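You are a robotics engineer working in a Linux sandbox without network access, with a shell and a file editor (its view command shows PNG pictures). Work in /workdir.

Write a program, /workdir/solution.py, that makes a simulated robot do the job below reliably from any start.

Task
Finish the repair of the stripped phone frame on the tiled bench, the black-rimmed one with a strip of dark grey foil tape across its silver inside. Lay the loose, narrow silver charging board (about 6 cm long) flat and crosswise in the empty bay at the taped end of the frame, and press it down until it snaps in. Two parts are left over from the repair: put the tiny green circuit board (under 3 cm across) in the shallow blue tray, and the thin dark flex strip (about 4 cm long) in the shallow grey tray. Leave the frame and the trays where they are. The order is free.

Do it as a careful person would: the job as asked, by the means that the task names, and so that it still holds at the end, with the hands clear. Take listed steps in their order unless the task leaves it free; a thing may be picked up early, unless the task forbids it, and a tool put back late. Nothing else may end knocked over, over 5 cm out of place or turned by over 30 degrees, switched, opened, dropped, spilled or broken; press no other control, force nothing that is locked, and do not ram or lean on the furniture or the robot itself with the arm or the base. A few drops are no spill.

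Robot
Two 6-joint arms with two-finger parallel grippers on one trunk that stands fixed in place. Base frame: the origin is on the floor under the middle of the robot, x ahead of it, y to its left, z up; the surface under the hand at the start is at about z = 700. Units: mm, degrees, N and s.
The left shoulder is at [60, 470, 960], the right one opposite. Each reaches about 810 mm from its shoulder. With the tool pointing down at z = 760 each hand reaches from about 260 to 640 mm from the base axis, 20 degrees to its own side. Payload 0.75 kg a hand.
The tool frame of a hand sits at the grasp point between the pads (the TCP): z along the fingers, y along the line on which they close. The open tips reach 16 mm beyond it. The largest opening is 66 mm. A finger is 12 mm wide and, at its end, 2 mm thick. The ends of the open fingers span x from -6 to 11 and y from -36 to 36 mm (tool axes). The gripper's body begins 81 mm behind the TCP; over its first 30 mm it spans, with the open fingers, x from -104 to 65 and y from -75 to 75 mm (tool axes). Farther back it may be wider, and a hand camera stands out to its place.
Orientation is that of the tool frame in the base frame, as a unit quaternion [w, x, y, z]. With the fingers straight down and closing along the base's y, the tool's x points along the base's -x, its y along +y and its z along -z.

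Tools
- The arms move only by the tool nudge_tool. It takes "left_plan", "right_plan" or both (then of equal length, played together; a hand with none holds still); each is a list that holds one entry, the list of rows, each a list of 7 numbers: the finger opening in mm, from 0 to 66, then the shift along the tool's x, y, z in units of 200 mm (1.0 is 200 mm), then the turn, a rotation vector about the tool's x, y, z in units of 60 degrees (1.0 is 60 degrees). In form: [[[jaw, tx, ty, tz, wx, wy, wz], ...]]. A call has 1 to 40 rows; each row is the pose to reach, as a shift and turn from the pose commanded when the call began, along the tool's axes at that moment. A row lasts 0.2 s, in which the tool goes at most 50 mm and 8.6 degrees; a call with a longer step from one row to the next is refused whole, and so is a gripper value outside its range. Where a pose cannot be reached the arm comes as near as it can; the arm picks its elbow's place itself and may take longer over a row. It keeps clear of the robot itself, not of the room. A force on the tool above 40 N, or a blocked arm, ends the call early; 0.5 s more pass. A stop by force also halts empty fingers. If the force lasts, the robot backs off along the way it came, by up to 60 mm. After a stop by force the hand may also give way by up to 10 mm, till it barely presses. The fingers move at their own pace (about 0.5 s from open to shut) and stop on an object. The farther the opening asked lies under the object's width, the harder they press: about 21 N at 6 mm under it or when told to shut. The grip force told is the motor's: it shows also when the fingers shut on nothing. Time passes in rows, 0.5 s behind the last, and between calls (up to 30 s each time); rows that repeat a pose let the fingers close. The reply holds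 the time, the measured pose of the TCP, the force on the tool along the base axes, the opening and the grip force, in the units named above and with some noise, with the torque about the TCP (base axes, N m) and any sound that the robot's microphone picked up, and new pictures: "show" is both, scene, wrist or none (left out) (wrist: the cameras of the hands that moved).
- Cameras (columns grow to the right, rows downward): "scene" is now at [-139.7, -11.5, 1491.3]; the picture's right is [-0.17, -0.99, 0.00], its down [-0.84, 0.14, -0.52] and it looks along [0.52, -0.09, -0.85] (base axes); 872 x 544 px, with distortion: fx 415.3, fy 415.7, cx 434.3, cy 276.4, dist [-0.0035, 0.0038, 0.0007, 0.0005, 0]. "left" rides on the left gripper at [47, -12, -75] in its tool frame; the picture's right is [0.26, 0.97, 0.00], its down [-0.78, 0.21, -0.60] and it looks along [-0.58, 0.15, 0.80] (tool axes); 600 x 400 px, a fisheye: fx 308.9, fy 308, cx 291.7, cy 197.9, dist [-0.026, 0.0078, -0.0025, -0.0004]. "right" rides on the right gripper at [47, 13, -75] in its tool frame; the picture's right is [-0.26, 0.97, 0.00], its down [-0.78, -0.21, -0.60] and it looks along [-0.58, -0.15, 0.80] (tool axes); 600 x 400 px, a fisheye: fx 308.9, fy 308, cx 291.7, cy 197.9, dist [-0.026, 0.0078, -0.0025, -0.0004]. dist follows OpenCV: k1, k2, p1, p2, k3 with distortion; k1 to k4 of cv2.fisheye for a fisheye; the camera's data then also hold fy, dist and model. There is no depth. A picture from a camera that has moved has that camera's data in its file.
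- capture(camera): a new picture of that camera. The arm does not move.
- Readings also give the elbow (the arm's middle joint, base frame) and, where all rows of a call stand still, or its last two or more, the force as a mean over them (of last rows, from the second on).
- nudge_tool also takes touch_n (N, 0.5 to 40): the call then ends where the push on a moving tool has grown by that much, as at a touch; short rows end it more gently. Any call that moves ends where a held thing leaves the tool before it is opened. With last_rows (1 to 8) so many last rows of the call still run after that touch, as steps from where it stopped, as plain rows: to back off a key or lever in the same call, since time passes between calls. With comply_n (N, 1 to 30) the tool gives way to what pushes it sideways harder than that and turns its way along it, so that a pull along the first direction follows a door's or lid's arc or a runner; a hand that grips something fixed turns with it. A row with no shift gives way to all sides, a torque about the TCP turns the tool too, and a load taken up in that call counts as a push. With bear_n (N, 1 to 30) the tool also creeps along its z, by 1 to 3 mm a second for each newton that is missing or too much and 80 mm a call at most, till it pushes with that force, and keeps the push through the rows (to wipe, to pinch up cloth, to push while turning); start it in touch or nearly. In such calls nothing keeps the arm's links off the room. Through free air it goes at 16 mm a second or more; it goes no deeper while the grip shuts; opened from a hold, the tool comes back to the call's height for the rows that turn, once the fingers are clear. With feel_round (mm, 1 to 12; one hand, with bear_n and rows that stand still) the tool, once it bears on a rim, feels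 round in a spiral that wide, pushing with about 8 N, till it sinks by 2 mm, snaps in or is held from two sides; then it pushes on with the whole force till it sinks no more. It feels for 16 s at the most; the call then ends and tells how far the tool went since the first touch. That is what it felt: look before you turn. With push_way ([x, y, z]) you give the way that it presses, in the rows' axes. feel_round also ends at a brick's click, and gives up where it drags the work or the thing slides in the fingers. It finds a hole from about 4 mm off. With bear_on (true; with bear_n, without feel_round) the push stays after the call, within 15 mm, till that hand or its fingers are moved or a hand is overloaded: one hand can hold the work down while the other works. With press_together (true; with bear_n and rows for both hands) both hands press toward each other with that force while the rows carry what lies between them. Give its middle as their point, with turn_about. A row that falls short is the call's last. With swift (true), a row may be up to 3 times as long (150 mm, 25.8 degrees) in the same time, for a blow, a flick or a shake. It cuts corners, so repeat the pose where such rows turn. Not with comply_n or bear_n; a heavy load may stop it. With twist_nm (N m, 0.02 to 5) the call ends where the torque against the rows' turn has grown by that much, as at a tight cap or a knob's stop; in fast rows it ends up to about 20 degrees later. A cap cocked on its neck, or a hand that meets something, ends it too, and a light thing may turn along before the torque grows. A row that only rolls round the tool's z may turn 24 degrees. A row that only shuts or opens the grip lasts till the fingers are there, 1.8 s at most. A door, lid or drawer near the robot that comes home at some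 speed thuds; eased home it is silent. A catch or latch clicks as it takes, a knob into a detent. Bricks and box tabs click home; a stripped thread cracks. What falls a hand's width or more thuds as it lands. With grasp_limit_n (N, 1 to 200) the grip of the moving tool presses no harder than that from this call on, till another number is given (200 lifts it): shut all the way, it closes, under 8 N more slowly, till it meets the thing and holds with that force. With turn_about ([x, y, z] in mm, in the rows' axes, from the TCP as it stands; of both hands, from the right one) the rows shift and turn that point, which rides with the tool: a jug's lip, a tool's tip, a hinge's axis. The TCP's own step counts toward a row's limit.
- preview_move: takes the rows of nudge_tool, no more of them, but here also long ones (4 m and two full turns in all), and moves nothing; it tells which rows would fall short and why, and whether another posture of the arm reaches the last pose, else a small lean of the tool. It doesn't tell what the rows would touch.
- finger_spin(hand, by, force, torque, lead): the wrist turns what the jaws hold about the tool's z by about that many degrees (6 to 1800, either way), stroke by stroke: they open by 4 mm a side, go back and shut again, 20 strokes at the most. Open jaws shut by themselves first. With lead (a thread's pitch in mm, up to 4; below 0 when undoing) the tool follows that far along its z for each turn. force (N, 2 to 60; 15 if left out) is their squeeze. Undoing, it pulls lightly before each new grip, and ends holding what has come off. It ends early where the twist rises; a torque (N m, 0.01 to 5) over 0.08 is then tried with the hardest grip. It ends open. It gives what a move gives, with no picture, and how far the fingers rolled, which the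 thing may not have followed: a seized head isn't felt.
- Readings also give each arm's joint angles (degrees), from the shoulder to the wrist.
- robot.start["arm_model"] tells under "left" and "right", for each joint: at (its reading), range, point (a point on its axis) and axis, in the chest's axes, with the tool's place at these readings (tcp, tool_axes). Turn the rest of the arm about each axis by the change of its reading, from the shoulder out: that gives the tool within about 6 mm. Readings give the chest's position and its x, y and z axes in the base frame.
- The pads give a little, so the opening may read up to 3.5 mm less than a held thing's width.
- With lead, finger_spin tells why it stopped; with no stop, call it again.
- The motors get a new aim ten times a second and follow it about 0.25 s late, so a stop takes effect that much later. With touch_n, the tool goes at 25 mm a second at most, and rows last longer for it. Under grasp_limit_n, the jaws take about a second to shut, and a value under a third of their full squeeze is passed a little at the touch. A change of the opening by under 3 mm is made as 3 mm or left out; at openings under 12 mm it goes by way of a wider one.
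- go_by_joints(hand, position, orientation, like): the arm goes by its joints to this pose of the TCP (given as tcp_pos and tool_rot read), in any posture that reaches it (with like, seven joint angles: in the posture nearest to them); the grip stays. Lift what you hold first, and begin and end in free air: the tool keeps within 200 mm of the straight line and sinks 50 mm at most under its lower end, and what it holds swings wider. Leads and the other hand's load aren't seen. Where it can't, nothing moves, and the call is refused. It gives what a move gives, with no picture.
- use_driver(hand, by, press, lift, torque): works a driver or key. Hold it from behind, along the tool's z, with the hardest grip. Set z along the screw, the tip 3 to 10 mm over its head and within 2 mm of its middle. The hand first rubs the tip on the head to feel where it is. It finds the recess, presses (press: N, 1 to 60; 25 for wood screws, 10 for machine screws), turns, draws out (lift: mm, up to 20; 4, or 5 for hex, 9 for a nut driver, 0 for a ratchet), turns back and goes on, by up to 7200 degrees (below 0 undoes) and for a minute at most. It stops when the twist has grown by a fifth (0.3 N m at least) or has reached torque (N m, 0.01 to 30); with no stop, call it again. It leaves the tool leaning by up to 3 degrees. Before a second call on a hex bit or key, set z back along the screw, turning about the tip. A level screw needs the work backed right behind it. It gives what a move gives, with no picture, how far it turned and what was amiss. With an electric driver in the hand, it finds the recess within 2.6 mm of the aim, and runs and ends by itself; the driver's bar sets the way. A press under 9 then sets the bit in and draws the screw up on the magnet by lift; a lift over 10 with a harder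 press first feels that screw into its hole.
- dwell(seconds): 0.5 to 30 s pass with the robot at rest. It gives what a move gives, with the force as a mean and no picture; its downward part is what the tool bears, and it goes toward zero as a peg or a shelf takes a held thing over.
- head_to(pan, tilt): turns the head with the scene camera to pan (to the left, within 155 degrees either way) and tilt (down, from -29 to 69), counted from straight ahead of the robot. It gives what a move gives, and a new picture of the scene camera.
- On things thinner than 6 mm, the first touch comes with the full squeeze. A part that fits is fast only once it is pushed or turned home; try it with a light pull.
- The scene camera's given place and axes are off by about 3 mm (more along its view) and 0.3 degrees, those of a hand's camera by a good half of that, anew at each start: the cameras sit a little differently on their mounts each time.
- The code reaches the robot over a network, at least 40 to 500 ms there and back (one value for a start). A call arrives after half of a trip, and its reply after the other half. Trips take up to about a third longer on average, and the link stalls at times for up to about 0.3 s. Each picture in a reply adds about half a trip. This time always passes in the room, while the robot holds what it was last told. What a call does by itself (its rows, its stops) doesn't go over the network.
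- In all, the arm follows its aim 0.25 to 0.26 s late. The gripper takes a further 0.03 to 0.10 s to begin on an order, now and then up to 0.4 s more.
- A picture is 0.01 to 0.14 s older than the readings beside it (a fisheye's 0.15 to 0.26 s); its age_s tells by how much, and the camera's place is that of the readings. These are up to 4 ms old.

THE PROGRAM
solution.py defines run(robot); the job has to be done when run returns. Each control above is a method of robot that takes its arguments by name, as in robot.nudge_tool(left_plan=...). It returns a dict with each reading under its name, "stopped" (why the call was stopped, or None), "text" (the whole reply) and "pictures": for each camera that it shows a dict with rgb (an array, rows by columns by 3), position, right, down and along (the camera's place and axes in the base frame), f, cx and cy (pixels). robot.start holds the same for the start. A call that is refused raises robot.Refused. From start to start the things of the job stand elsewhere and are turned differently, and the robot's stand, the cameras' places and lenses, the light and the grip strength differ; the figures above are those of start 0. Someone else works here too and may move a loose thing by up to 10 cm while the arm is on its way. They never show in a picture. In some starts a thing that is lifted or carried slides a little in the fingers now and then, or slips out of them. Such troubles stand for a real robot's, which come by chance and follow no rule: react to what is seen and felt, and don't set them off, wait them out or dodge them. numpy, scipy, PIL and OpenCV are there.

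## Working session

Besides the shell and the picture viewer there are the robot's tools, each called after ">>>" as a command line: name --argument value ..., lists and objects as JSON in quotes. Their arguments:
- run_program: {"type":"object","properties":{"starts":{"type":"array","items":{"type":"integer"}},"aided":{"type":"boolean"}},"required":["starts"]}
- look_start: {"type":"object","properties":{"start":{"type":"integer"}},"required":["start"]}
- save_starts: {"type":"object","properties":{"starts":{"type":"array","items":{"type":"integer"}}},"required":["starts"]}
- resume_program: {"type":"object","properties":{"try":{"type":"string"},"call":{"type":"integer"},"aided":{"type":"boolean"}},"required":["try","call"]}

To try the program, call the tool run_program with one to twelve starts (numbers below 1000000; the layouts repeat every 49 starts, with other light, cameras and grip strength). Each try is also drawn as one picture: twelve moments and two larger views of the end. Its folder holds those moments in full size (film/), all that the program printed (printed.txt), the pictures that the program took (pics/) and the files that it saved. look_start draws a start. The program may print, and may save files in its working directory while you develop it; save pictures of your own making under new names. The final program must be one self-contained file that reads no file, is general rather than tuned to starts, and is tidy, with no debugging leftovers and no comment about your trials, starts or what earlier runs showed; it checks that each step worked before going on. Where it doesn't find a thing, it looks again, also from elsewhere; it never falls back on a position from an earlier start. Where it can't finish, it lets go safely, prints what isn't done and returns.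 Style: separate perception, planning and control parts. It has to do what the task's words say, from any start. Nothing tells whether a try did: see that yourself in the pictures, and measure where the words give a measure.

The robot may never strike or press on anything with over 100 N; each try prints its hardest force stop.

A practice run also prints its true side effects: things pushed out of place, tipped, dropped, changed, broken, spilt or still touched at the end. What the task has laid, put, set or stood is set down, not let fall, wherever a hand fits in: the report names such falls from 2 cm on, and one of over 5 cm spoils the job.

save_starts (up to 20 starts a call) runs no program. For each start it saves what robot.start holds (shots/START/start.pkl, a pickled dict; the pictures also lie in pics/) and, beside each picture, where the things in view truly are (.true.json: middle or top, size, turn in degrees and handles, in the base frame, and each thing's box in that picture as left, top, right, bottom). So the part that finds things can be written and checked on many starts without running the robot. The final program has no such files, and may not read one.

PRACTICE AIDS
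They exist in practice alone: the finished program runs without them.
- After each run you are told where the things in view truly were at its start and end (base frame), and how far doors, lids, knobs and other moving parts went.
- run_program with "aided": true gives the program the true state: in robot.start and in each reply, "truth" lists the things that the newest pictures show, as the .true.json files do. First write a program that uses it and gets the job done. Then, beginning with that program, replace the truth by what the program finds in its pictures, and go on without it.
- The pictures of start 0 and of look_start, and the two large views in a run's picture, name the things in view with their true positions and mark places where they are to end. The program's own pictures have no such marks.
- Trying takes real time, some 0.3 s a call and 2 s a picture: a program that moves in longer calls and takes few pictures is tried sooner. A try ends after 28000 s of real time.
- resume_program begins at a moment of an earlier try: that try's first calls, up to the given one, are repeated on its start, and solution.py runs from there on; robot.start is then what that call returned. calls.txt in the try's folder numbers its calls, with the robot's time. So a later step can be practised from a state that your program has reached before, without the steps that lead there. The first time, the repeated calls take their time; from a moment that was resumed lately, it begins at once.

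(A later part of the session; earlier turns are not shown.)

```bash
cd /workdir && cat src/c_percept.py
```

```text
# ------------------------------------------------------------------ perception

NOISE = 0.03   # contrast that the bare bench shows
WORK_MIDDLE, WORK_RADIUS, WORK_X = np.array([420.0, 0.0]), 460.0, (190.0, 680.0)


@dataclass(frozen=True)
class Sign:
    """How a thing is told: the grid step and least likeness for a hand camera and for the head camera,
    and the least share of its edges that must match."""
    step: float
    likeness: float
    far_step: float
    far_likeness: float
    matched: float = 0.0


SIGNS = {STRIP: Sign(1.0, 0.5, 2.0, 0.55, 0.65), GREEN: Sign(1.0, 0.5, 2.0, 0.5, 0.65), BOARD: Sign(1.0, 0.35, 2.0, 0.3, 0.68),
         FRAME: Sign(2.0, 0.35, 3.0, 0.5, 0.55), BLUE_TRAY: Sign(4.0, 0.35, 5.0, 0.45), GREY_TRAY: Sign(4.0, 0.35, 5.0, 0.4)}
REACHES = (6, 4, 3, 2, 1.5, 1.5)   # pixels within which an edge is sought, round by round
TRAYS = (BLUE_TRAY, GREY_TRAY)
LARGE = (*TRAYS, FRAME)


class Picture:
    """One camera picture with its lens model and the camera's pose as the robot tells it."""

    def __init__(self, data):
        self.rgb = np.asarray(data["rgb"])
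        self.grey = cv2.GaussianBlur(self.rgb.astype(np.float32).mean(2), (0, 0), 0.7)
        self.eye = np.array(data["position"], float)
        axes = np.array([data["right"], data["down"], data["along"]], float).T
        self.axes = Rotation.from_matrix(axes).as_matrix()
        self.focal = np.array([data["f"], data.get("fy", data["f"])])
        self.centre = np.array([data["cx"], data["cy"]])
        self.dist = np.array(data["dist"], float)
        self.fisheye = data["model"] == "fisheye"
        self.hidden = np.zeros(self.grey.shape, np.uint8)
        if self.fisheye:
            rows, cols = np.indices(self.grey.shape)
            self.hidden[np.hypot(cols - self.centre[0], rows - self.centre[1]) > 0.985 * self.focal[0]] = 1

    def lens(self, points):
        """Pixels of points given in the camera's own frame."""
        x, y, z, k = points[..., 0], points[..., 1], points[..., 2], self.dist
        if self.fisheye:
            radius = np.maximum(np.hypot(x, y), 1e-9)
            angle = np.arctan2(radius, z)
            gain = angle * np.polyval([*k[3::-1], 1.0], angle ** 2) / radius
            u, v = x * gain, y * gain
        else:
            x, y = x / np.maximum(z, 1.0), y / np.maximum(z, 1.0)
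            square = x * x + y * y
            gain = np.polyval([k[4], k[1], k[0], 1.0], square)
            u = x * gain + 2 * k[2] * x * y + k[3] * (square + 2 * x * x)
            v = y * gain + 2 * k[3] * x * y + k[2] * (square + 2 * y * y)
        return np.stack([u, v], -1) * self.focal + self.centre

    def pixels(self, points):
        return self.lens((np.asarray(points, float) - self.eye) @ self.axes)

    def shows(self, pixels):
        return map_coordinates(self.hidden, pixels.T[::-1], order=0, cval=1) == 0

    def hide(self, corners):
        """Mask a convex body whose corners are given in the camera's own frame."""
        parts = np.linspace(0, 1, 8)[:, None, None, None]
        wires = (corners[:, None] * parts + corners[None] * (1 - parts)).reshape(-1, 3)
        hull = cv2.convexHull(np.clip(self.lens(wires), -3000, 3000).round().astype(np.int32))
        cv2.fillConvexPoly(self.hidden, hull, 1)
        cv2.polylines(self.hidden, [hull], True, 1, 5)

    def inside(self, edge):
        """The same picture with all that lies beyond the bench's front edge masked."""
        masked = copy(self)
        masked.hidden = self.hidden.copy()
        for y in self.eye[1] + np.arange(-120, 120, 30):
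            patch = np.array([(*corner, BENCH_Z) for corner in box(edge - 40, edge, y, y + 30)])
            masked.hide((patch - self.eye) @ self.axes)
        return masked

    def top_view(self, middle, half, step, z):
        """The level plane at height z seen from above: colours, what is visible, and the grid's offsets."""
        offsets = np.arange(-int(half / step), int(half / step) + 1) * step
        xs, ys = np.meshgrid(middle[0] + offsets, middle[1] + offsets)
        at = self.pixels(np.dstack([xs, ys, np.full_like(xs, z)])).astype(np.float32)
        spread = np.linalg.norm(at[len(at) // 2, len(at) // 2] - at[len(at) // 2, len(at) // 2 + 1])
        colours = cv2.remap(cv2.GaussianBlur(self.rgb, (0, 0), 0.35 * spread), at, None, cv2.INTER_LINEAR)
        hidden = cv2.remap(self.hidden, at, None, cv2.INTER_NEAREST, borderValue=1)
        return colours, cv2.dilate(hidden, np.ones((3, 3), np.uint8)) == 0, offsets

    def colours(self, points):
        """Colours at those of the points that are visible."""
        at = self.pixels(points)
        at = at[self.shows(at)].round().astype(int)
        return self.rgb[at[:, 1], at[:, 0]].astype(float)


def find_steps(picture, pixels, normals, reach):
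    """Along each normal, the offset and the height of the strongest step from dark to bright."""
    offsets = np.arange(-reach - 1, reach + 1.01, 0.5)
    at = pixels[:, None] + offsets[None, :, None] * normals[:, None]
    profile = map_coordinates(picture.grey, [at[..., 1], at[..., 0]], order=1, mode="nearest")
    slope, offsets = profile[:, 2:] - profile[:, :-2], offsets[1:-1]
    best = np.argmax((slope * np.exp(-0.35 * (offsets / reach) ** 2))[:, 1:-1], 1) + 1
    before, peak, after = (slope[np.arange(len(best)), best + k] for k in (-1, 0, 1))
    shift = 0.5 * (before - after) / np.minimum(before - 2 * peak + after, -1e-6)
    return offsets[best] + 0.5 * np.clip(shift, -1, 1), np.where((peak >= before) & (peak >= after), peak, 0.0)


@dataclass
class Fit:
    values: np.ndarray
    covariance: np.ndarray
    seen: float      # share of the shape's edge points that the picture shows
    matched: float   # share of those that lie on an edge of the picture


def fit_edges(picture, shape, pose, values, covariance, reaches):
    """Adjust values, with a Gaussian prior, until the shape's edges lie on those of the picture.

    pose(values) gives the shape's rotation and origin in the camera's frame.
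    """
    prior, values, stiffness = values.copy(), values.copy(), np.linalg.inv(covariance)

    def project(trial, points):
        rot, origin = pose(trial)
        return picture.lens(points @ rot.T + origin)

    for reach in reaches:
        rot, origin = pose(values)
        points, ways = shape.edges(-rot.T @ origin)
        pixels = project(values, points)
        along = project(values, points + 0.1 * ways) - pixels
        normals = along[:, ::-1] * [-1, 1] / np.linalg.norm(along, axis=1, keepdims=True)
        offsets, heights = find_steps(picture, pixels, normals, reach)
        seen = picture.shows(pixels)
        used = seen & (heights > 2.5)
        found = pixels + offsets[:, None] * normals
        slopes = np.array([((project(values + 1e-3 * unit, points) - pixels) * normals).sum(1) / 1e-3
                           for unit in np.eye(len(values))]).T
        scale = max(0.35, reach / 4)
        for _ in range(5):
            misses = ((project(values, points) - found) * normals).sum(1)
            weights = used / (1 + (misses / scale) ** 2) / (1.4 * scale) ** 2
            information = slopes.T @ (slopes * weights[:, None]) + stiffness
            values -= np.linalg.solve(information, slopes.T @ (weights * misses) + stiffness @ (values - prior))
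    matched = (used & (np.abs(misses) < 0.7)).sum() / max(seen.sum(), 1)
    return Fit(values, np.linalg.inv(information), seen.mean(), matched)


def contrasts(colours, visible, reach):
    """Brightness and two hues of each cell against its surroundings, which takes out shade and glare."""
    mix = np.array([[1 / 3, 1 / 3, 1 / 3], [1.2, 0.0, -1.2], [-1.0, 2.0, -1.0]], np.float32)
    weight = visible.astype(np.float32)[..., None]
    values = cv2.GaussianBlur(np.log(colours + 0.08) @ mix.T, (0, 0), 0.6) * weight
    around = cv2.GaussianBlur(values, (0, 0), reach) / (cv2.GaussianBlur(weight, (0, 0), reach)[..., None] + 1e-3)
    return (values - around) * weight


def candidates(picture, shape, middle, radius, step, count, z=BENCH_Z, ground=BENCH):
    """The places within radius of middle that look most like the shape, as (likeness, place), best first."""
    reach = max(0.12 * shape.radius / step, 2.0)
    half = int(shape.radius / step + 1.5 * reach) + 1
    yaws = np.linspace(0, shape.period, int(np.radians(shape.period) * shape.radius / (2 * step)) + 6, endpoint=False)
    colours, visible, offsets = picture.top_view(middle, radius + (half + 1) * step, step, z + 0.4 * shape.height)
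    field = contrasts(colours.astype(np.float32) / 130, visible, reach)
    energy, scores = (field ** 2).sum(2) + NOISE ** 2, []
    for yaw in yaws:
        drawing, cover = shape.drawing(yaw, step, half, ground)
        zone = (cv2.GaussianBlur(cover, (0, 0), reach) > 0.06).astype(np.float32)
        pattern = contrasts(drawing, np.ones(cover.shape, bool), reach) * zone[..., None]
        pattern /= np.linalg.norm(pattern)
        shown = cv2.matchTemplate(visible.astype(np.float32), (pattern ** 2).sum(2), cv2.TM_CCORR) if picture.fisheye else 1.0
        scores.append(cv2.matchTemplate(field, pattern, cv2.TM_CCORR)
                      / np.sqrt(cv2.matchTemplate(energy, zone, cv2.TM_CCORR) * np.maximum(shown, 0.55)))
    scores, found = np.array(scores), []
    near = max(2, int(0.4 * shape.radius / step))
    for _ in range(count):
        k, row, col = np.unravel_index(scores.argmax(), scores.shape)
        place = Place(shape, middle[0] + offsets[col + half], middle[1] + offsets[row + half], yaws[k], z)
        found.append((float(scores[k, row, col]), place))
        alike = np.abs(wrap(yaws - yaws[k], shape.period)) < 100
        scores[alike, max(0, row - near):row + near + 1, max(0, col - near):col + near + 1] = 0
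    return found


def find_bench_edge(picture, y, low, high):
    """The bench's front edge between two values of x: where it crosses y and its slant in degrees, or None.

    Narrow strips of the top view vote for each sharp step in them, and the straight line with most votes wins.
    """
    step, middle = (picture.eye[2] - BENCH_Z) / 260, (low + high) / 2
    colours, visible, offsets = picture.top_view((middle, y), max(high - middle, 150 * step) + 12 * step, step, BENCH_Z)

    def strips(cells):
        return cells[:len(cells) // 8 * 8].reshape(-1, 8, *cells.shape[1:]).mean(1)

    seen = cv2.erode((strips(visible) == 1).astype(np.uint8), np.ones((1, 13), np.uint8)).astype(float)
    side = np.array([1.0, 1.0, 0.3, -0.2, -0.3, -0.27])
    sharp = (correlate1d(strips(np.log(colours + 12.0)), np.r_[-side[::-1], 0.0, side], axis=1) ** 2).sum(2)
    slants = np.arange(-12, 12.01, 0.2)
    cols = np.arange(len(offsets)) + np.outer(np.tan(np.radians(slants)), strips(offsets) / step)[..., None]
    rows = np.broadcast_to(np.arange(len(seen))[:, None], cols.shape)
    votes, voters = (map_coordinates(cells, [rows, cols], order=1).sum(1) for cells in (seen * sharp / (sharp + 0.0225), seen))
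    scores = votes / (voters + 3) * (np.abs(offsets) <= high - middle)
    k, col = np.unravel_index(scores.argmax(), scores.shape)
    # Where the bench's front face shows, its lower edge makes a second line a little farther out.
    inner = scores[max(0, k - 4):k + 5].max(0) * (offsets > offsets[col] + 2.5) * (offsets < offsets[col] + 12)
    crossing = middle + offsets[inner.argmax() if inner.max() > 0.8 * scores[k, col] else col]
    trace("edge", scores[k, col], middle + offsets[col], inner.max(), crossing, slants[k])
    return (crossing, slants[k]) if scores[k, col] > 0.5 else None


class HandEye:
    """A hand camera, and the running estimate of how far the hand truly lies from its readings.

    The error is a shift of the fingertips and a turn about them. Every thing that is seen lying
    on the level bench tells the tilt and the height of the hand, and so improves it.
    """

    def __init__(self, side, start):
        picture = Picture(start["pictures"][side])
        tcp, rot = tool_reading(start, side)
        self.side = side
        self.given_eye, self.mount_axes = rot.T @ (picture.eye - tcp), rot.T @ picture.axes
        self.mount_eye, self.calibration = self.given_eye, 0.5
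        self.calibrate(picture, start[side + "_finger_gap"])
        self.error = np.zeros(6)
        self.covariance = np.diag(np.square([1.0, 1.0, 5.0, 3.0, 3.0, 3.0]))
        self.last_tip = tcp

    def calibrate(self, picture, gap):
        """Find the camera's true place on the hand from the wide open fingertips; the best picture counts."""
        fit = fit_edges(picture, Fingers(gap), lambda values: (self.mount_axes.T, -self.mount_axes.T @ values),
                        self.given_eye, np.eye(3) * 16.0, (14, 9, 5, 3, 2, 2))
        if fit.matched > self.calibration:
            self.mount_eye, self.calibration = fit.values, fit.matched

    def true_pose(self, tip, rot, error=None):
        error = self.error if error is None else error
        return tip + error[:3], turn(error[3:]) @ rot

    def read_pose(self, tip, rot):
        return tip - self.error[:3], turn(self.error[3:]).T @ rot

    def picture(self, reply):
        """The hand's picture in a reply, with the fingers masked."""
        picture, gap = Picture(reply["pictures"][self.side]), reply[self.side + "_finger_gap"]
        if gap > 60 and self.calibration < 0.8:
            self.calibrate(picture, gap)
        picture.read_rot = picture.axes @ self.mount_axes.T
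        picture.read_tip = np.array(reply[self.side + "_tcp_pos"]) + picture.read_rot @ TIP
        for body in Fingers(gap).solids():
            picture.hide((body - self.mount_eye) @ self.mount_axes)
        way = np.linalg.norm(picture.read_tip - self.last_tip) / 100
        self.last_tip = picture.read_tip
        self.covariance = self.covariance + np.diag(
            np.square([0.05, 0.05, 0.5, 0.08, 0.08, 0.1]) + way * np.square([0.1, 0.1, 1.5, 0.6, 0.6, 0.3]))
        self.aim(picture)
        return picture

    def camera_pose(self, picture, error):
        tip, rot = self.true_pose(picture.read_tip, picture.read_rot, error)
        return tip + rot @ (self.mount_eye - TIP), rot @ self.mount_axes

    def aim(self, picture):
        picture.eye, picture.axes = self.camera_pose(picture, self.error)

    def fit(self, picture, guess, reaches, slack=(8.0, 8.0, 6.0)):
        """Fit the hand's error and the place of a level thing together; nothing is kept yet."""
        def pose(values):
            eye, axes = self.camera_pose(picture, values[:6])
            return axes.T @ yawed(values[8]), axes.T @ ([values[6], values[7], guess.z] - eye)

        covariance = np.diag(np.square([0.0] * 6 + list(slack)))
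        covariance[:6, :6] = self.covariance
        fit = fit_edges(picture, guess.shape, pose, np.r_[self.error, guess.x, guess.y, guess.yaw], covariance, reaches)
        return Place(guess.shape, *fit.values[6:], guess.z), fit

    def keep(self, picture, fit):
        self.error, self.covariance = fit.values[:6], fit.covariance[:6, :6]
        self.aim(picture)

    def correct(self, index, change, doubt):
        """Take in a measurement, with so much doubt, by which one of the error's values should change."""
        gain = self.covariance[index] / (self.covariance[index, index] + doubt ** 2)
        self.error = self.error + gain * change
        self.covariance = self.covariance - np.outer(gain, self.covariance[index])

    def bench_edge(self, picture, low, high):
        """The x of the bench's front edge, or None. The edge runs along y, and so tells the hand's heading."""
        self.aim(picture)
        tip = self.true_pose(picture.read_tip, picture.read_rot)[0]
        line = find_bench_edge(picture, tip[1], low, high)
        if line is None:
            return None
        self.correct(5, line[1], 0.8)
        self.aim(picture)
        return tip[0] + (line[0] - tip[0]) * np.cos(np.radians(line[1]))

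    def locate(self, picture, known, radius, free, ground=BENCH):
        """Where a thing lies now, given where it was last seen; None if the picture does not show it.

        free(place) tells whether it can lie there. It may have fallen on another side.
        """
        def merit(option):
            place, fit = option
            return fit.matched * min(fit.seen, 0.7) * (1.0 if place.shape is thing else 0.9)

        thing, fits = known.shape.thing, []
        sign = SIGNS[thing]
        for shape in LOOKS.get(thing, [thing]):
            found = candidates(picture, shape, known.origin, radius, sign.step, 4, known.z, ground)
            trace('likeness', shape.name, [(round(a, 2), round(p.x), round(p.y), round(p.yaw)) for a, p in found])
            found = [place for likeness, place in found if likeness > sign.likeness and free(place)]
            if not len(shape.spots):
                return found[0] if found else None
            fits += [self.fit(picture, guess, REACHES) for guess in found + [replace(known, shape=shape)]]
            place, fit = max(fits, key=merit)
            if thing is STRIP:   # its long sides also match when it is taken to lie farther along
                fits += [self.fit(picture, Place(shape, *place.point(shift)[:2], place.yaw + flip, place.z), REACHES)
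                         for shift, flip in product((-5.0, 0.0, 5.0), (0.0, 180.0))]
                place, fit = max(fits, key=merit)
            trace("locate", LOOKS.get(thing, [thing]).index(place.shape), place, "seen", fit.seen, "matched", fit.matched, fit.values[2:5], np.sqrt(np.diag(fit.covariance))[2:5])
            if fit.matched > sign.matched + 0.12:
                break
        if fit.matched < sign.matched or fit.seen < 0.4:
            return None
        self.keep(picture, fit)
        return place

    def track_board(self, picture, guesses, doubt):
        """Fit the charging board's pose near the likeliest of the guesses (rotation, origin), and mask it.

        Gives its rotation and origin, or None. Only its bright face is used, which shows on any ground.
        doubt tells how well its height and its tilt are known.
        """
        spread, best = np.diag(np.square([2.0, 2.0, 0.7 * doubt, 2.0 * doubt, 2.0 * doubt, 3.0])), None
        for rot, origin in guesses:
            def in_camera(values, rot=rot, origin=origin):
                return picture.axes.T @ rot @ turn(values[3:]), picture.axes.T @ (origin + rot @ values[:3] - picture.eye)

            fit = fit_edges(picture, BOARD_FACE, in_camera, np.zeros(6), spread, (4, 3, 2, 1.5, 1.5))
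            if fit.seen > 0.3 and (best is None or fit.matched > best[0].matched + 0.05):
                best = fit, *in_camera(fit.values)
            if best and best[0].matched > 0.75:
                break
        trace("track", best and (best[0].values, best[0].seen, best[0].matched))
        if best is None or best[0].matched < 0.5:
            return None
        _, facing, at = best
        picture.hide(BOARD.corners() @ facing.T + at)
        return picture.axes @ facing, picture.eye + picture.axes @ at

    def locate_on_frame(self, picture, known, radius):
        """Where the charging board lies on the frame, given where it was; None if the picture does not show it."""
        guesses = poses_near(yawed(known.yaw), known.origin, 4)
        for _, place in candidates(picture, BOARD, known.origin, radius, 1.0, 6, known.z):
            guesses += poses_near(yawed(place.yaw), place.origin, 2)
        pose = self.track_board(picture, guesses, 2.0)
        return pose and Place(BOARD, *pose[1][:2], yaw_of(pose[0]), max(pose[1][2], BENCH_Z + 1))


def poses_near(rot, origin, slack):
    """A pose and its neighbours up to slack mm away in its own plane, the nearest first."""
    shifts = sorted(product(range(-slack, slack + 1, 2), repeat=2), key=np.linalg.norm)
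    return [(rot, origin + rot @ [x, y, 0.0]) for x, y in shifts]


def survey(picture):
    """The likely places of each thing in a picture of the head camera, best first."""
    likely = {}
    for shape in (*LARGE, GREEN, STRIP, BOARD):
        sign = SIGNS[shape]
        found = candidates(picture, shape, WORK_MIDDLE, WORK_RADIUS, sign.far_step, 3 if shape in LARGE else 12)
        taken = [places[0] for other, places in likely.items() if places and other in LARGE]
        trace("survey", [(round(a, 2), round(p.x), round(p.y)) for a, p in found[:5]])
        likely[shape] = [place for likeness, place in found
                         if likeness > sign.far_likeness and WORK_X[0] < place.x < WORK_X[1]
                         and all(other.clearance(place.origin) > 0 for other in taken)
                         and (shape in LARGE or lies_free(picture, place))][:3]
    return likely


def lies_free(picture, place):
    """Whether the bright bench shows on most sides of a place."""
    around = np.array([place.origin + (place.shape.radius + 6) * heading(angle) for angle in range(0, 360, 15)])
    colours, _, _ = picture.top_view(WORK_MIDDLE, 200, 10.0, BENCH_Z)
    brightness = picture.colours(around).mean(1)
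    return (brightness > 0.5 * np.percentile(colours.mean(2), 70)).sum() > 0.7 * len(around)


def find_cans(picture):
    """The places of upright red cans in a picture of the head camera."""
    votes = []
    for height in np.linspace(-10, 110, 8):
        colours, visible, offsets = picture.top_view(WORK_MIDDLE, 620, 6.0, BENCH_Z + height)
        votes.append(visible & (colours[..., 0] > 1.8 * colours[..., 1:].max(2) + 5))
    score, cans = cv2.blur(np.mean(votes, 0), (7, 7)), []
    while score.max() > 0.35 and len(cans) < 3:
        row, col = np.unravel_index(score.argmax(), score.shape)
        cans.append(Place(CAN, WORK_MIDDLE[0] + offsets[col], WORK_MIDDLE[1] + offsets[row], 0.0))
        cv2.circle(score, (int(col), int(row)), 25, 0.0, -1)
    return cans


def tool_reading(reply, side):
    w, x, y, z = reply[side + "_tool_rot"]
    return np.array(reply[side + "_tcp_pos"], float), Rotation.from_quat([x, y, z, w]).as_matrix()
```

```bash
cd /workdir && cat src/d_kin.py src/e_plan.py
```

```text
# ------------------------------------------------------------------ planning

class Trouble(Exception):
    """A step did not work out."""


class Lost(Trouble):
    """A thing is not where it was."""

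    def __init__(self, shape):
        super().__init__(f"the {shape.name} is not where it was")
        self.shape = shape


class Chain:
    """Kinematics of one arm, from its six moving joints to the fingertips."""

    MOVING = [0, 1, 3, 4, 5, 6]
    WRIST = 200.0   # from the wrist to the fingertips

    def __init__(self, side, start):
        model = start["arm_model"][side]
        chest, frame = np.array(start["chest position"]), np.array(start["chest axes"]).T
        self.home = np.array(model["at"])[self.MOVING]
        self.limits = np.array(model["range"])[self.MOVING]
        self.points = np.array(model["point"])[self.MOVING] @ frame.T + chest
        axes = np.array(model["axis"])[self.MOVING] @ frame.T
        self.axes = axes / np.linalg.norm(axes, axis=1, keepdims=True)
        self.rot = Rotation.from_matrix(frame @ np.array(model["tool_axes"]).T).as_matrix()
        self.tip = frame @ model["tcp"] + chest + self.rot @ TIP
        self.shoulder = self.points[1]

    def links(self, joints):
        """Each joint's axis and a point on it, the fingertips' place and the tool's rotation."""
        rot, shift, axes, points = np.eye(3), np.zeros(3), [], []
        for axis, point, angle in zip(self.axes, self.points, joints - self.home):
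            axes.append(rot @ axis)
            points.append(rot @ point + shift)
            step = turn(axis * angle)
            shift, rot = shift + rot @ (point - step @ point), rot @ step
        return np.array(axes), np.array(points), rot @ self.tip + shift, rot @ self.rot

    def forward(self, joints):
        """The fingertips' place, the tool's rotation, and their slopes per degree of each joint."""
        axes, points, tip, rot = self.links(joints)
        return tip, rot, np.vstack([np.radians(np.cross(axes, tip - points)).T, axes.T])

    def softness(self, joints):
        """How far each joint sags from its aim under the arm's weight, and how far it lags by friction."""
        axes, points, tip, _ = self.links(joints)
        wrist, hand = (np.cross(end - points, -UP / 1000) for end in (points[4], tip))
        wrist, hand = (axes * wrist).sum(1), (axes * hand).sum(1)
        sag = wrist * [0, 1.33, 1.25, 0, 0, 0] + hand * [0, 1.8, 0, 2.5, 0.9, 0]
        return sag, np.abs(wrist) * [0, 1.46, 0.47, 0, 0, 0] + [0.12, 0.45, 0.28, 0.10, 0.11, 0.15]

    def inverse(self, tip, rot, seed):
        """The joint angles next to seed that reach the pose, or None."""
        joints = np.array(seed, float)
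        for _ in range(40):
            at, facing, slopes = self.forward(joints)
            miss = np.r_[tip - at, turn_vector(rot @ facing.T)]
            if np.abs(miss).max() < 2e-3:
                return joints
            step = np.linalg.solve(slopes.T @ slopes + 1e-3 * np.eye(6), slopes.T @ miss)
            joints += step * min(1.0, 15 / np.abs(step).max())
        return None

    def posture(self, tip, rot):
        """The elbow-up joint angles for a pose with the fingers roughly down, or None."""
        at, facing, _ = self.forward(self.home)
        bearing = [np.degrees(np.arctan2(*(point - self.shoulder)[1::-1])) for point in (at, tip)]
        seed = np.array([self.home[0] + self.axes[0, 2] * wrap(bearing[1] - bearing[0]), 40, 90, 0, 50, 0])
        facing = self.forward(seed)[1]
        seed[5] = np.sign(self.axes[5] @ self.rot[:, 2]) * np.degrees(
            np.arctan2(rot[:, 0] @ facing[:, 1], rot[:, 0] @ facing[:, 0]))
        joints = self.inverse(tip, rot, seed)
        if joints is not None:
            joints[5] = wrap(joints[5])
        return joints

    def straight(self, joints, tip, rot, pace=16.0):
        """Joint angles along the fingertips' straight way to a pose, the given ones first."""
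        goal = self.posture(tip, rot)
        if goal is None:
            raise Trouble("a pose is out of the arm's reach")
        start, facing, _ = self.forward(joints)
        count = int(max(np.linalg.norm(tip - start) / pace, np.abs(goal - joints)[3:].max() / 5.0,
                        np.linalg.norm(turn_vector(rot @ facing.T)) / 5.0)) + 1
        way = [joints]
        for part in np.arange(1, count + 1) / count:
            blend = joints + part * (goal - joints)
            exact = self.inverse(start + part * (tip - start), self.forward(blend)[1], blend)
            way.append(blend if exact is None else exact)
        return np.array(way)

    def rows(self, joints, others):
        """How many rows it takes from one set of joint angles to another."""
        (tip, rot, _), (to_tip, to_rot, _) = self.forward(joints), self.forward(others)
        return 1 + int(max(np.linalg.norm(to_tip - tip) / 40, np.linalg.norm(turn_vector(to_rot @ rot.T)) / 7.5))

    def stretch(self, tip, rot):
        """The distance from the shoulder to the wrist."""
        return np.linalg.norm(tip - self.WRIST * rot[:, 2] - self.shoulder)

    def spare(self, tip, rot):
        """How many degrees the joint nearest to a limit has left in a pose; negative out of reach."""
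        joints = self.posture(tip, rot)
        return -1.0 if joints is None else min((joints - self.limits[:, 0]).min(), (self.limits[:, 1] - joints).min())


@dataclass(frozen=True)
class Grip:
    """A way to pinch a thing, in its own frame: where the fingers stand, the hand's heading,
    and the width and the height of what lies between them."""
    x: float
    y: float
    z: float
    yaw: float
    width: float
    depth: float
    cost: float = 0.0


@dataclass(frozen=True)
class Cage:
    """A loose grip that turns a thin part on the bench: the fingers' gap, and the degrees by which the part lags."""
    grip: Grip
    gap: float
    lag: float

    def mirrored(self):
        return Cage(replace(self.grip, y=-self.grip.y, yaw=-self.grip.yaw), self.gap, self.lag)


@dataclass(frozen=True)
class Overhang:
    """How a thin part lies to be taken over the bench's edge, with its own x pointing out.

    Its origin stays inside the edge by inside, give or take slack, and its heading, which repeats after period,
    is off by skew at most. The fingers pass the edge at margin. The cages turn it to the left and to the right.
    """
    inside: float
    slack: float
    period: float
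    skew: float
    margin: float
    left: Cage
    right: Cage

    def mirrored(self):
        return replace(self, left=self.right.mirrored(), right=self.left.mirrored())


GRIPS = {STRIP: [Grip(0.0, 0.0, 0.0, -0.5, 5.8, 1.3)],
         STRIP_BACK: [Grip(0.0, 0.0, 0.0, 0.5, 5.8, 1.3)],
         STRIP_ON_EDGE: [Grip(0.0, 0.0, 1.5, 0.0, 0.8, 4.0)],
         GREEN: [Grip(5.1, -1.3, 0.0, 0.0, 22.6, 1.2), Grip(-1.1, -1.5, 0.0, 90.0, 26.9, 1.2, 0.5)],
         GREEN_BACK: [Grip(5.1, 1.3, 0.0, 0.0, 22.6, 1.2), Grip(-1.1, 1.5, 0.0, 90.0, 26.9, 1.2, 0.5)],
         BOARD: [Grip(0.0, 4.0, 1.3, 90.0, 8.2, 2.7), Grip(0.0, 4.0, 1.3, 0.0, 7.0, 2.7, 1.0)]}
STRIP_CAGE = Cage(GRIPS[STRIP][0], 10.5, 18.5)
OVERHANGS = {STRIP: Overhang(9.0, 2.5, 180.0, 10.0, 1.5, STRIP_CAGE, STRIP_CAGE),
             GREEN: Overhang(5.2, 1.5, 360.0, 8.0, 0.8, Cage(Grip(3.5, -1.3, 0.0, 0.0, 22.6, 1.2), 25.5, 13.0),
                             Cage(Grip(-1.1, -4.0, 0.0, 90.0, 26.9, 1.2), 28.8, 15.0))}
OVERHANGS.update({STRIP_BACK: OVERHANGS[STRIP].mirrored(), GREEN_BACK: OVERHANGS[GREEN].mirrored()})
BOARD_ENDS = [[Grip(26.0 * end, 0.0, 1.25, 90.0, 0.0, 0.0), Grip(24.0 * end, 0.0, 1.25, 0.0, 0.0, 0.0, 0.5)] for end in (-1, 1)]
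BAY = (-62.5, -0.1, 1.5)   # the middle of the bay's floor, in the frame's own axes
BITE = 3.0                 # how far under the bench's top the fingers reach beside its edge
FINGER_TAPER = 19.0        # degrees by which a finger's narrow side slants
TRAY_FLOOR = 2.0
MAX_STRETCH = 588.0
STAND_PLACE = Place(STAND, 0.0, 0.0, 0.0)


@dataclass(frozen=True)
class Hold:
    """Which arm takes a thing by which grip, how the hand is turned to it and how far it leans."""
    side: str
    grip: Grip
    flip: float
    lean: float

    @property
    def jaw(self):
        return self.grip.width + 9.0

    def pose(self, place):
        """The fingertips' place and the tool's rotation when the thing lies at place."""
        grip, yaw, lean = self.grip, place.yaw + self.grip.yaw + self.flip, np.radians(self.lean)
        ahead = np.sign(lean) * max(0.0, TIP_HALF * np.cos(lean) - grip.depth / max(2 * np.tan(abs(lean)), 1e-3))
        return place.point(grip.x, grip.y, grip.z + tip_drop(self.lean)) + ahead * heading(yaw), hand_rotation(yaw, self.lean)


@dataclass(frozen=True)
class Shove:
    """One move of a thin part on the bench: turned by sweep between fingers gap apart, or dragged under shut ones."""
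    hold: Hold
    goal: Place
    gap: float = 0.0
    sweep: float = 0.0


def hand_points(jaw):
    """Points on the outside of the hand, in the tool's axes from the fingertips; the last three are its camera's."""
    fingers = [(x, side * (jaw / 2 + out), -back) for side in (1, -1)
               for back, half, thick in ((0, 5, 2), (8, 7, 6), (16, 9, 10), (24, 12, 13), (50, 22, 23), (80, 34, 33))
               for x in (-half, half) for out in (0, thick)]
    body = [(x, y, -97) for x in (-32, 25) for y in (-75, -25, 25, 75)]
    body += [(x, y, -100) for x in (-110, -70) for y in (-40, 0, 40)] + [(63, y, -90) for y in (-30, 0, 30)]
    return np.array(fingers + body, float)


class World:
    """Where things were last seen, and the room that they leave."""

    def __init__(self):
        self.places, self.cans = {}, []
        self.edge = None   # the x of the bench's front edge

    def note(self, place):
        self.places[place.shape.thing] = place

    def is_free(self, place):
        """Whether a thing can lie at a place: a small one not on the frame, nor on a tray's wall."""
        for other in map(self.places.get, LARGE):
            if other and place.shape not in LARGE:
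                clearance = other.clearance(place.origin)
                if clearance < 2 and (other.shape is FRAME or place.z == BENCH_Z or clearance > -8):
                    return False
        return True

    def on_frame(self, place):
        """Whether any corner of a thing lies over the frame."""
        corners = place.shape.corners() @ yawed(place.yaw).T + place.origin
        return FRAME in self.places and self.places[FRAME].clearance(np.vstack([corners, place.origin])).min() < 0

    def others(self, *ignore):
        return [place for place in (*self.places.values(), *self.cans) if place.shape.thing not in ignore]

    def room(self, points, ignore=()):
        """The least distance from points to anything but the bench."""
        gaps = []
        for place in (STAND_PLACE, *self.others()):
            if place.shape.thing not in ignore:
                level = place.clearance(points)
                if place.shape in TRAYS:
                    level = np.abs(level + 6) - 6
                gaps.append(np.maximum(level, points[:, 2] - place.z - place.shape.height))
        return float(np.min(gaps, initial=1000.0))

    def strain(self, chain, hold, place, ignore):
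        """What speaks against a hold at a place: a stretched arm and little room; infinite if it cannot be."""
        tip, rot = hold.pose(place)
        stretch = max(chain.stretch(tip + lift * UP, rot) for lift in (0, 40))
        if stretch > MAX_STRETCH:
            return np.inf
        room = self.room(tip + hand_points(hold.jaw + 6) @ rot.T, ignore)
        return np.inf if room < -2 else (max(0, stretch - 535) / 22) ** 2 + (max(0, 15 - room) / 5) ** 2

    def slides_free(self, start, end):
        """Whether a part can slide straight from one place to another without nearing anything."""
        way = np.linspace(start.origin, end.origin, 2 + int(distance(start, end) / 12))
        points = way[:, None] + start.shape.corners()[::2] @ yawed(start.yaw).T
        gaps = [other.clearance(points).min(1) for other in self.others(start.shape.thing)]
        return all(gap.min() >= min(10.0, gap[0] - 0.5) for gap in gaps)

    def elbow_room(self, place):
        """How far a part could turn freely at a place, in mm beyond its own radius."""
        gaps = [other.clearance(place.origin) for other in self.others(place.shape.thing)]
        return min(gaps + [place.x - self.edge]) - place.shape.radius


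def distance(place, other):
    return np.hypot(place.x - other.x, place.y - other.y)


def cheapest_first(options):
    """Those of the options (cost, ...) that are possible at all, sorted by cost."""
    return sorted((option for option in options if option[0] < np.inf), key=lambda option: option[0])


def plan_holds(world, chains, place, grips, ignore):
    """Every hold that the arms can take on a thing at place, as (cost, hold), the cheapest first."""
    options = []
    for side, grip, flip, lean in product(chains, grips, (0.0, 180.0), range(-30, 31, 5)):
        hold = Hold(side, grip, flip, lean)
        cost = grip.cost + (lean / 12) ** 2 + world.strain(chains[side], hold, place, ignore)
        if cost < np.inf and (spare := chains[side].spare(*hold.pose(place))) > 6:
            options.append((cost + 20 / spare, hold))
    return cheapest_first(options)


def plan_transfer(world, chains, place, goals, ignore, failed):
    """The best way to take a thing from place to one of the goals, as (cost, hold, goal).

    Goals are given as (cost, place). Holds like those that failed count as dearer.
    """
    best = (np.inf, None, None)
    for cost, hold in plan_holds(world, chains, place, GRIPS[place.shape], (place.shape.thing,)):
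        cost += sum(1.5 for old in failed if (old.side, old.grip, old.flip) == (hold.side, hold.grip, hold.flip))
        if cost < best[0]:
            more, goal = plan_goal(world, chains[hold.side], hold, place, goals, (place.shape.thing, *ignore))
            best = min(best, (cost + more, hold, goal), key=lambda option: option[0])
    return best


def plan_goal(world, chain, hold, place, goals, ignore):
    """The cheapest of the goals for a thing that is held so and comes from place, as (cost, goal)."""
    options = [(cost + world.strain(chain, hold, goal, ignore) + abs(wrap(goal.yaw - place.yaw)) / 180, goal) for cost, goal in goals]
    for cost, goal in cheapest_first(options):
        if (spare := chain.spare(*hold.pose(goal))) > 6:
            return cost + 20 / spare, goal
    return np.inf, None


def tray_goals(part, tray):
    """Places for a part well inside a tray; the middle costs least."""
    return [(np.hypot(x / 50, y / 25) ** 2, Place(part, *tray.point(x, y)[:2], yaw, tray.z + TRAY_FLOOR))
            for x, y, yaw in product((-40, 0, 40), (-15, 0, 15), range(0, 360, 30))]


def relay_goals(world, chains, part, goals, ignore):
    """Free places amid the bench from which a part can be taken on to the cheapest of the goals."""
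    holds = plan_holds(world, chains, cheapest_first(goals)[0][1], GRIPS[part], (part, *ignore))[:6]
    relays = []
    for x, y in product(world.edge + np.array([70, 110, 150, 190]), range(-200, 201, 40)):
        if world.elbow_room(Place(part, x, y, 0.0)) > 20:
            for place in (Place(part, x, y, yaw) for yaw in range(0, 360, 30)):
                relays += [(cost + world.strain(chains[hold.side], hold, place, (part,)), place, hold) for cost, hold in holds]
    return [(cost, place) for cost, place, hold in cheapest_first(relays)[:200] if chains[hold.side].spare(*hold.pose(place)) > 20]


def bay_place(frame):
    """Where the charging board belongs: crosswise in the bay, its socket toward the frame's end."""
    x, y, z = frame.point(*BAY)
    return Place(BOARD, x, y, frame.yaw + 90.0, z)


def plan_press(world, chains, board, grips, miss):
    """The hold for pressing one end of the charging board, and the same hold on the bare bench next to it.

    miss(side, tip, rot) tells how far that hand is from a pose now.
    """
    options = []
    for cost, hold in plan_holds(world, chains, board, grips, (BOARD, FRAME)):
        way = miss(hold.side, *hold.pose(board))
        for x, y in ((np.sign(hold.grip.x) * 49.0, 0.0), (hold.grip.x, 26.0), (0.0, 26.0)):
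            beside = replace(hold, grip=replace(hold.grip, x=x, y=y, z=BENCH_Z - board.z))
            options.append((cost + np.linalg.norm(way[:3]) / 50 + np.linalg.norm(way[3:]) / 10 + np.hypot(x - hold.grip.x, y) / 30
                            + world.strain(chains[hold.side], beside, board, (BOARD, FRAME)), hold, beside))
    if not cheapest_first(options):
        raise Trouble("neither hand reaches the end of the charging board")
    return cheapest_first(options)[0][1:]


def plan_travel(world, chain, joints, tip, rot, height, points, ignore):
    """The corners of a way to a pose, crossing at the lowest height from height on that leaves room for points."""
    start, facing, _ = chain.forward(joints)
    for level in BENCH_Z + np.array([rise for rise in (14, 22, 35, 50, 70, 100, 145, 200) if rise >= height]):
        corners = [(np.r_[start[:2], max(start[2], level)], facing), (np.r_[tip[:2], max(tip[2], level)], rot)]
        begin = chain.posture(*corners[0])
        poses = map(chain.forward, chain.straight(joints if begin is None else begin, *corners[1]))
        if all(world.room(at + points @ turned.T, ignore) > 8 for at, turned, _ in poses):
            break
    return corners + [(tip, rot)]


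def plan_view(world, chain, spot):
    """A pose from which the hand's camera shows the bench around spot."""
    yaw = np.degrees(np.arctan2(*(spot - chain.shoulder)[1::-1]))
    for back, height in product((40, 80, 120, 160, 0, -40), (90, 170)):
        tip, rot = np.r_[spot[:2], BENCH_Z + height] - back * heading(yaw), hand_rotation(yaw)
        if chain.stretch(tip, rot) < 560 and world.room(tip + hand_points(66.0) @ rot.T) > 8 and chain.spare(tip, rot) > 6:
            return tip, rot
    return np.array([380.0, np.clip(spot[1], -260, 260), BENCH_Z + 200]), hand_rotation(0)


class EdgePlanner:
    """Plans, one step at a time, how a thin part is turned, slid over the bench's edge and taken there.

    Such a part shoots out of fingers that pinch it on the bench. Beside the edge they reach under it.
    """

    def __init__(self, world, chains, side, tray):
        self.world, self.chains, self.side, self.tray = world, chains, side, tray
        self.lean = -12.0

    def choose_lean(self, read_pose):
        """Take the least lean that keeps the hand off the robot's stand, both truly and by its readings."""
        place, body = Place(STRIP, self.world.edge, 0.0, 180.0), hand_points(0.0)[-3:]
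        for self.lean in np.arange(-12.0, -39.5, -1.0):
            pose = self.bite(place).pose(place)
            if all(STAND_PLACE.clearance(tip + body @ rot.T).min() > 0 for tip, rot in (pose, read_pose(*pose))):
                break

    @property
    def waiting_x(self):
        """Where a part waits while the hand looks at it and at the edge together."""
        return self.world.edge + 30.0 - self.lean / 2

    def is_near(self, place):
        return place.x < self.waiting_x + 15

    def view(self, place):
        """The pose from which the hand's camera shows the edge and a part near it."""
        x = self.world.edge + np.clip(place.x - self.world.edge, 12.0, 22.0)
        return np.array([x, place.y, BENCH_Z + 16]), hand_rotation(0.0, self.lean)

    def fingertip(self, place, side, yaw, lean):
        """The hold in which shut fingertips, heading yaw, bear on a part a little inward of its middle."""
        return Hold(side, Grip(3.5 * heading(place.yaw)[0], 0.0, place.shape.height, -place.yaw, 0.0, 0.0), yaw, lean)

    def bite(self, place):
        """The hold on a part that juts over the edge."""
        grip, edge = GRIPS[place.shape][0], self.world.edge
        middle = place.point(0.0, grip.y)
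        x = edge - BITE * np.tan(np.radians(FINGER_TAPER - self.lean)) - OVERHANGS[place.shape].margin
        y = middle[1] + (edge - 3.0 - middle[0]) * np.tan(np.radians(place.yaw + grip.yaw))
        return Hold(self.side, Grip(*place.local([x, y, BENCH_Z - BITE]), -place.yaw, grip.width, 0.0), 0.0, self.lean)

    def stations(self, place):
        """The places at which a part can wait to be slid over the edge, with their costs."""
        chain, part, options = self.chains[self.side], place.shape.thing, []
        tray = self.world.places[self.tray]
        for y in place.y + np.arange(-300, 301, 10):
            station, brink = (Place(place.shape, x, y, 180.0) for x in (self.waiting_x, self.world.edge + 5))
            way = np.linspace(station.origin, tray.origin, 20)
            crossed = min([other.clearance(way).min() for other in self.world.others(part, self.tray)] + [30.0])
            cost = ((30 - crossed) / 30) ** 2 + distance(station, tray) / 300 + (max(0.0, abs(y) - 270) / 30) ** 2
            cost += sum(self.world.strain(chain, self.bite(brink), at, (part, STAND)) for at in (station, brink))
            if abs(y) < 330 and self.world.elbow_room(station) > 8:
                options.append((cost, replace(station, yaw=place.yaw)))
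        return cheapest_first(options)

    def reachable(self, options):
        """The shove of the cheapest of the options (cost, shove, places) that keeps the joints off their limits, or None."""
        for _, shove, places in cheapest_first(options):
            if all(self.chains[shove.hold.side].spare(*shove.hold.pose(place)) > 8 for place in places):
                return shove
        return None

    def effort(self, hold, places):
        strains = (self.world.strain(self.chains[hold.side], hold, place, (place.shape.thing,)) for place in places)
        return max(strains) + 3.0 * (hold.side != self.side)

    def turning(self, place, angle):
        """How to turn a part between loose fingers, by as much of angle as one stroke allows; None if not here."""
        if self.world.elbow_room(place) < 12:
            return None
        cage, options = OVERHANGS[place.shape].left if angle > 0 else OVERHANGS[place.shape].right, []
        for side, flip, stroke in product(self.chains, (0.0, 180.0), {np.clip(angle, -most, most) for most in (180.0, 90.0, 45.0)}):
            hold, sweep = Hold(side, cage.grip, flip, 0.0), stroke + np.sign(angle) * cage.lag
            tip, rot = hold.pose(place)
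            pivot = tip - rot @ TIP
            *places, goal = (Place(place.shape, *(pivot + yawed(part) @ (place.origin - pivot))[:2], place.yaw + part)
                             for part in [*np.linspace(0.0, sweep, 2 + int(abs(sweep) / 10)), stroke])
            options.append((self.effort(hold, places) + abs(angle - stroke) / 10, Shove(hold, goal, cage.gap, sweep), places))
        return self.reachable(option for option in options if option[0] < 20)

    def dragging(self, place, goals):
        """How to drag a part to the best of the goals (cost, place), or to a corner on the way there."""
        def ways(start, ends):
            return cheapest_first((cost + distance(start, end) / 150, end) for cost, end in ends if self.world.slides_free(start, end))

        ends = ways(place, goals)
        if not ends:
            corners = [replace(place, x=place.x + x, y=place.y + y) for x, y in product(range(-160, 161, 32), repeat=2)]
            onward = [(ways(corner, goals[:12]), corner) for corner in corners if self.world.elbow_room(corner) > 8]
            ends = ways(place, [(rest[0][0] if rest else 10 + corner.x / 50, corner) for rest, corner in onward])
        for _, end in ends[:6]:
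            places = [Place(place.shape, *at[:2], place.yaw) for at in np.linspace(place.origin, end.origin, 5)]
            holds = [self.fingertip(place, *how) for how in product(self.chains, range(-180, 180, 30), (-12, -24, -33, 12, 24, 33))]
            step = self.reachable((self.effort(hold, places) + abs(hold.flip) / 60 + (hold.lean / 16) ** 2 + (hold.lean > 0),
                                   Shove(hold, end), places) for hold in holds)
            if step:
                return step
        raise Trouble(f"the {place.shape.name} cannot be slid clear")

    def turning_spots(self, place, angle):
        """Some places near a part at which it can be turned, with their costs."""
        spots = [replace(place, x=x, y=y) for x, y in product(max(305.0, self.world.edge + 55) + np.array([0, 30, 60]), range(-320, 321, 30))]
        spots = cheapest_first((distance(place, spot) / 150 + max(0.0, 50 - self.world.elbow_room(spot)) / 20, spot)
                               for spot in spots if distance(place, spot) > 12 and self.world.elbow_room(spot) > 20)
        return [(cost, spot) for cost, spot in spots[:12] if self.turning(spot, angle)]

    def next_step(self, place, fussy):
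        """The next shove, or None once the part is ready to be taken.

        While fussy, a part that can be turned where it lies is set squarer than it has to be.
        """
        overhang = OVERHANGS[place.shape]
        skew = wrap(180.0 - place.yaw, overhang.period)
        if abs(skew) > overhang.skew * (0.5 if fussy and not self.is_near(place) else 1.0):
            step = self.turning(place, skew)
            if step or abs(skew) > overhang.skew:
                return step or self.dragging(place, self.turning_spots(place, skew))
        stations = self.stations(place)
        if not stations:
            raise Trouble("there is no room at the bench's edge")
        if not (self.is_near(place) and any(abs(station.y - place.y) < 1 for cost, station in stations if cost < stations[0][0] + 3)):
            return self.dragging(place, stations)
        excess = place.x - self.world.edge - overhang.inside
        if abs(excess) < overhang.slack:
            return None
        return Shove(self.fingertip(place, self.side, 0.0, self.lean), replace(place, x=place.x - excess + 8.0 * (excess > 15)))


def plan_side(chains, tray):
    """The arm that is nearer to a tray."""
    return min(chains, key=lambda side: np.linalg.norm(chains[side].shoulder - tray.origin))
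```

```bash
cd /workdir && cat src/f_control.py
```

```text
# ------------------------------------------------------------------ control

class Arm:
    """One arm, moved so that it ends where it is meant to in spite of its soft, sticky joints.

    Each joint only follows once its aim leads by LAG. A move adds that lead in the direction of
    travel and takes it away again at the end, so that the arm rests without creeping.
    """

    GIVE = np.array([0.28, 0.38, 0.24, 1.0, 0.5, 1.5])      # degrees per N m

    def __init__(self, robot, side):
        self.robot, self.side = robot, side
        self.chain, self.eye = Chain(side, robot.start), HandEye(side, robot.start)
        self.jaw, self.snaps = 66.0, 0
        self.read(robot.start)
        self.aim = self.joints.copy()

    def read(self, reply):
        self.reply = reply
        tcp, self.read_rot = tool_reading(reply, self.side)
        self.read_tip = tcp + self.read_rot @ TIP
        told = np.array(reply[self.side + "_joint angles"])[Chain.MOVING]
        exact = self.chain.inverse(self.read_tip, self.read_rot, told)
        self.joints = told if exact is None else exact
        self.gap, self.squeeze = reply[self.side + "_finger_gap"], reply[self.side + "_finger_force"]
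        self.snaps += any(sound in str(reply.get("heard")) for sound in ("snap", "click"))
        self.force = np.array(reply.get(self.side + "_mean force") or reply[self.side + "_force"], float)

    @property
    def tip(self):
        return self.eye.true_pose(self.read_tip, self.read_rot)[0]

    @property
    def rot(self):
        return self.eye.true_pose(self.read_tip, self.read_rot)[1]

    def engage(self):
        """Command the pose that the arm stands in, so that the aims from here on are known exactly."""
        self.aim = self.joints.copy()
        tip, rot, _ = self.chain.forward(self.aim)
        x, y, z, w = Rotation.from_matrix(rot).as_quat().tolist()
        self.read(self.robot.go_by_joints(hand=self.side, position=(tip - rot @ TIP).tolist(), orientation=[w, x, y, z],
                                          like=list(self.reply[self.side + "_joint angles"])))

    def play(self, aims, show=False, **options):
        """Send one row for each set of joint aims, and more rows between those that lie far apart."""
        steps = zip([self.aim, *aims], aims)
        aims = [aim for old, new in steps for aim in np.linspace(old, new, 1 + self.chain.rows(old, new))[1:]]
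        while aims:
            tip, rot, _ = self.chain.forward(self.aim)
            rows = []
            for aim in aims[:40]:
                to_tip, to_rot, _ = self.chain.forward(aim)
                shift, spin = rot.T @ (to_tip - to_rot @ TIP - tip + rot @ TIP), turn_vector(rot.T @ to_rot)
                if np.linalg.norm(spin) > 160:
                    break
                rows.append([float(self.jaw), *(shift / 200).tolist(), *(spin / 60).tolist()])
            self.aim, aims = aims[len(rows) - 1], aims[len(rows):]
            if show and not aims:
                options["show"] = "wrist"
            self.read(self.robot.nudge_tool(**{self.side + "_plan": [rows]}, **options))
            stop = self.reply["stopped"]
            if stop:
                self.engage()
                raise Trouble(f"the {self.side} arm was stopped: {stop}")

    def route(self, tip, rot, pace):
        return self.chain.straight(self.joints, *self.eye.read_pose(tip, rot), pace)

    def leads(self, way):
        """The aims that take the joints along a way, the lead first."""
        steps = np.diff(way, axis=0)
        sense = np.clip(steps * len(steps) / 0.06, -1, 1)
        aims = []
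        for joints, share in zip(way, [0.8 * sense[0], *sense]):
            sag, lag = self.chain.softness(joints)
            aims.append(joints - sag + share * lag)
        return aims

    def resting(self, joints):
        return joints - self.chain.softness(joints)[0]

    def move(self, tip, rot, pace=16.0):
        """Go straight to a pose, pace mm in each row, and rest there."""
        way = self.route(tip, rot, pace)
        aims = self.leads(way)
        self.play(aims + [aims[-1]] * 3 + [self.resting(way[-1])])
        trace("move", self.side, tip, "miss", self.tip - tip)

    def miss(self, tip, rot):
        return np.r_[tip - self.tip, turn_vector(rot @ self.rot.T)]

    def is_at(self, tip, rot, within, height):
        """Whether the hand is within so many mm and degrees of a pose, and within height of its height."""
        miss = self.miss(tip, rot)
        return np.hypot(*miss[:2]) < within and abs(miss[2]) < height and np.abs(miss[3:]).max() < within + 0.2

    def settle(self, tip, rot, within, height):
        """Edge toward a nearby pose till the hand is there."""
        weights = np.array([1.0, 1.0, 1.0, 0.8, 0.8, 0.8])
        share, last = np.full(6, 0.75), np.zeros(6)
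        for attempt in range(8):
            if self.is_at(tip, rot, within, height):
                break
            miss = self.miss(tip, rot)
            slopes = self.chain.forward(self.joints)[2] * weights[:, None]
            step = np.linalg.solve(slopes.T @ slopes + 0.3 * np.eye(6), slopes.T @ (miss * weights))
            stuck = np.abs(step) > 0.6 * np.abs(last)
            share, last = np.where(step * last > 0, np.minimum(share + 0.1 * stuck, 1.2), 0.75), step
            sag, lag = self.chain.softness(self.joints + step)
            rest = self.joints + step - sag
            self.play([rest + share * lag * np.clip(step / 0.06, -1, 1)] * 6 + [rest])
        trace("settled", attempt, self.miss(tip, rot))

    def pushing(self, joints, force):
        """The aims with which the arm pushes straight down with so many N."""
        torques = np.degrees(self.chain.forward(joints)[2][:3].T @ (-force * UP)) / 1000
        return self.resting(joints) + self.GIVE * torques

    def touch_down(self, tip, rot, pace=2.0):
        """Go slowly to a pose just under a surface, and lean on it lightly."""
        way = self.route(tip, rot, pace)
        aims = self.leads(way)
        self.play(aims + [aims[-1]] * 2 + [self.pushing(way[-1], 2.5)] * 3)

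    def slide(self, tip, rot, force):
        """Move over the surface under the fingertips while bearing on it, and creep on till friction lets them arrive."""
        goal, ahead = np.r_[tip[:2], self.tip[2] - 1.5], tip[:2] - self.tip[:2]
        way = self.route(goal, rot, 3.0)
        sense = np.clip((way[-1] - way[0]) / 0.2, -1, 1)
        aims = [self.pushing(joints, force) + sense * self.chain.softness(joints)[1] for joints in way]
        self.play([self.pushing(self.joints, force)] * 2 + aims + [aims[-1]] * 2)
        for _ in range(10):
            miss = tip[:2] - self.tip[:2]
            trace("creep", miss, self.tip[2])
            if np.linalg.norm(ahead) < 1.5 or miss @ ahead < 0.5 * np.linalg.norm(ahead):
                break
            step = np.r_[miss * min(0.85, 6.0 / np.linalg.norm(miss)), np.zeros(4)]
            self.play([self.aim + np.linalg.solve(self.chain.forward(self.joints)[2], step)] * 3)
        self.play([self.pushing(self.joints, force / 2)] * 2)

    def twist(self, angle):
        """Turn the upright hand with its last joint alone, while the fingertips bear lightly on the bench."""
        roll = np.eye(6)[5] * np.sign(self.chain.links(self.joints)[0][5] @ UP)
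        aim = self.pushing(self.joints, 2.5)
        self.play([aim + roll * part for part in np.linspace(0.0, angle, 2 + int(abs(angle) / 5))] + [aim + roll * angle])

    def press(self, limit):
        """Push straight down on what the fingertips touch, ever harder till it snaps or limit is read, and ease off."""
        joints, snaps, force = self.joints, self.snaps, 3.0
        while self.snaps == snaps and self.force[2] < limit - 2 and force < limit + 8:
            more = min(7.0, 0.8 * (limit - self.force[2]))
            self.play([self.pushing(joints, force + more * share) for share in (0.35, 0.7, 1.0, 1.0, 1.0)])
            force += more
            trace("press", force, self.force, self.tip[2], tr(self))
        self.play([self.pushing(self.joints, part) for part in [*np.arange(force - 6, 3.0, -6.0), 2.5, 2.5]])

    def grip(self, jaw):
        self.jaw = jaw
        self.play([self.aim] * 4)

    def rise(self, height, pace=4.0):
        self.move(self.tip + height * UP, self.rot, pace)

    def look(self):
        self.play([self.aim], show=True)
        return self.eye.picture(self.reply)
```

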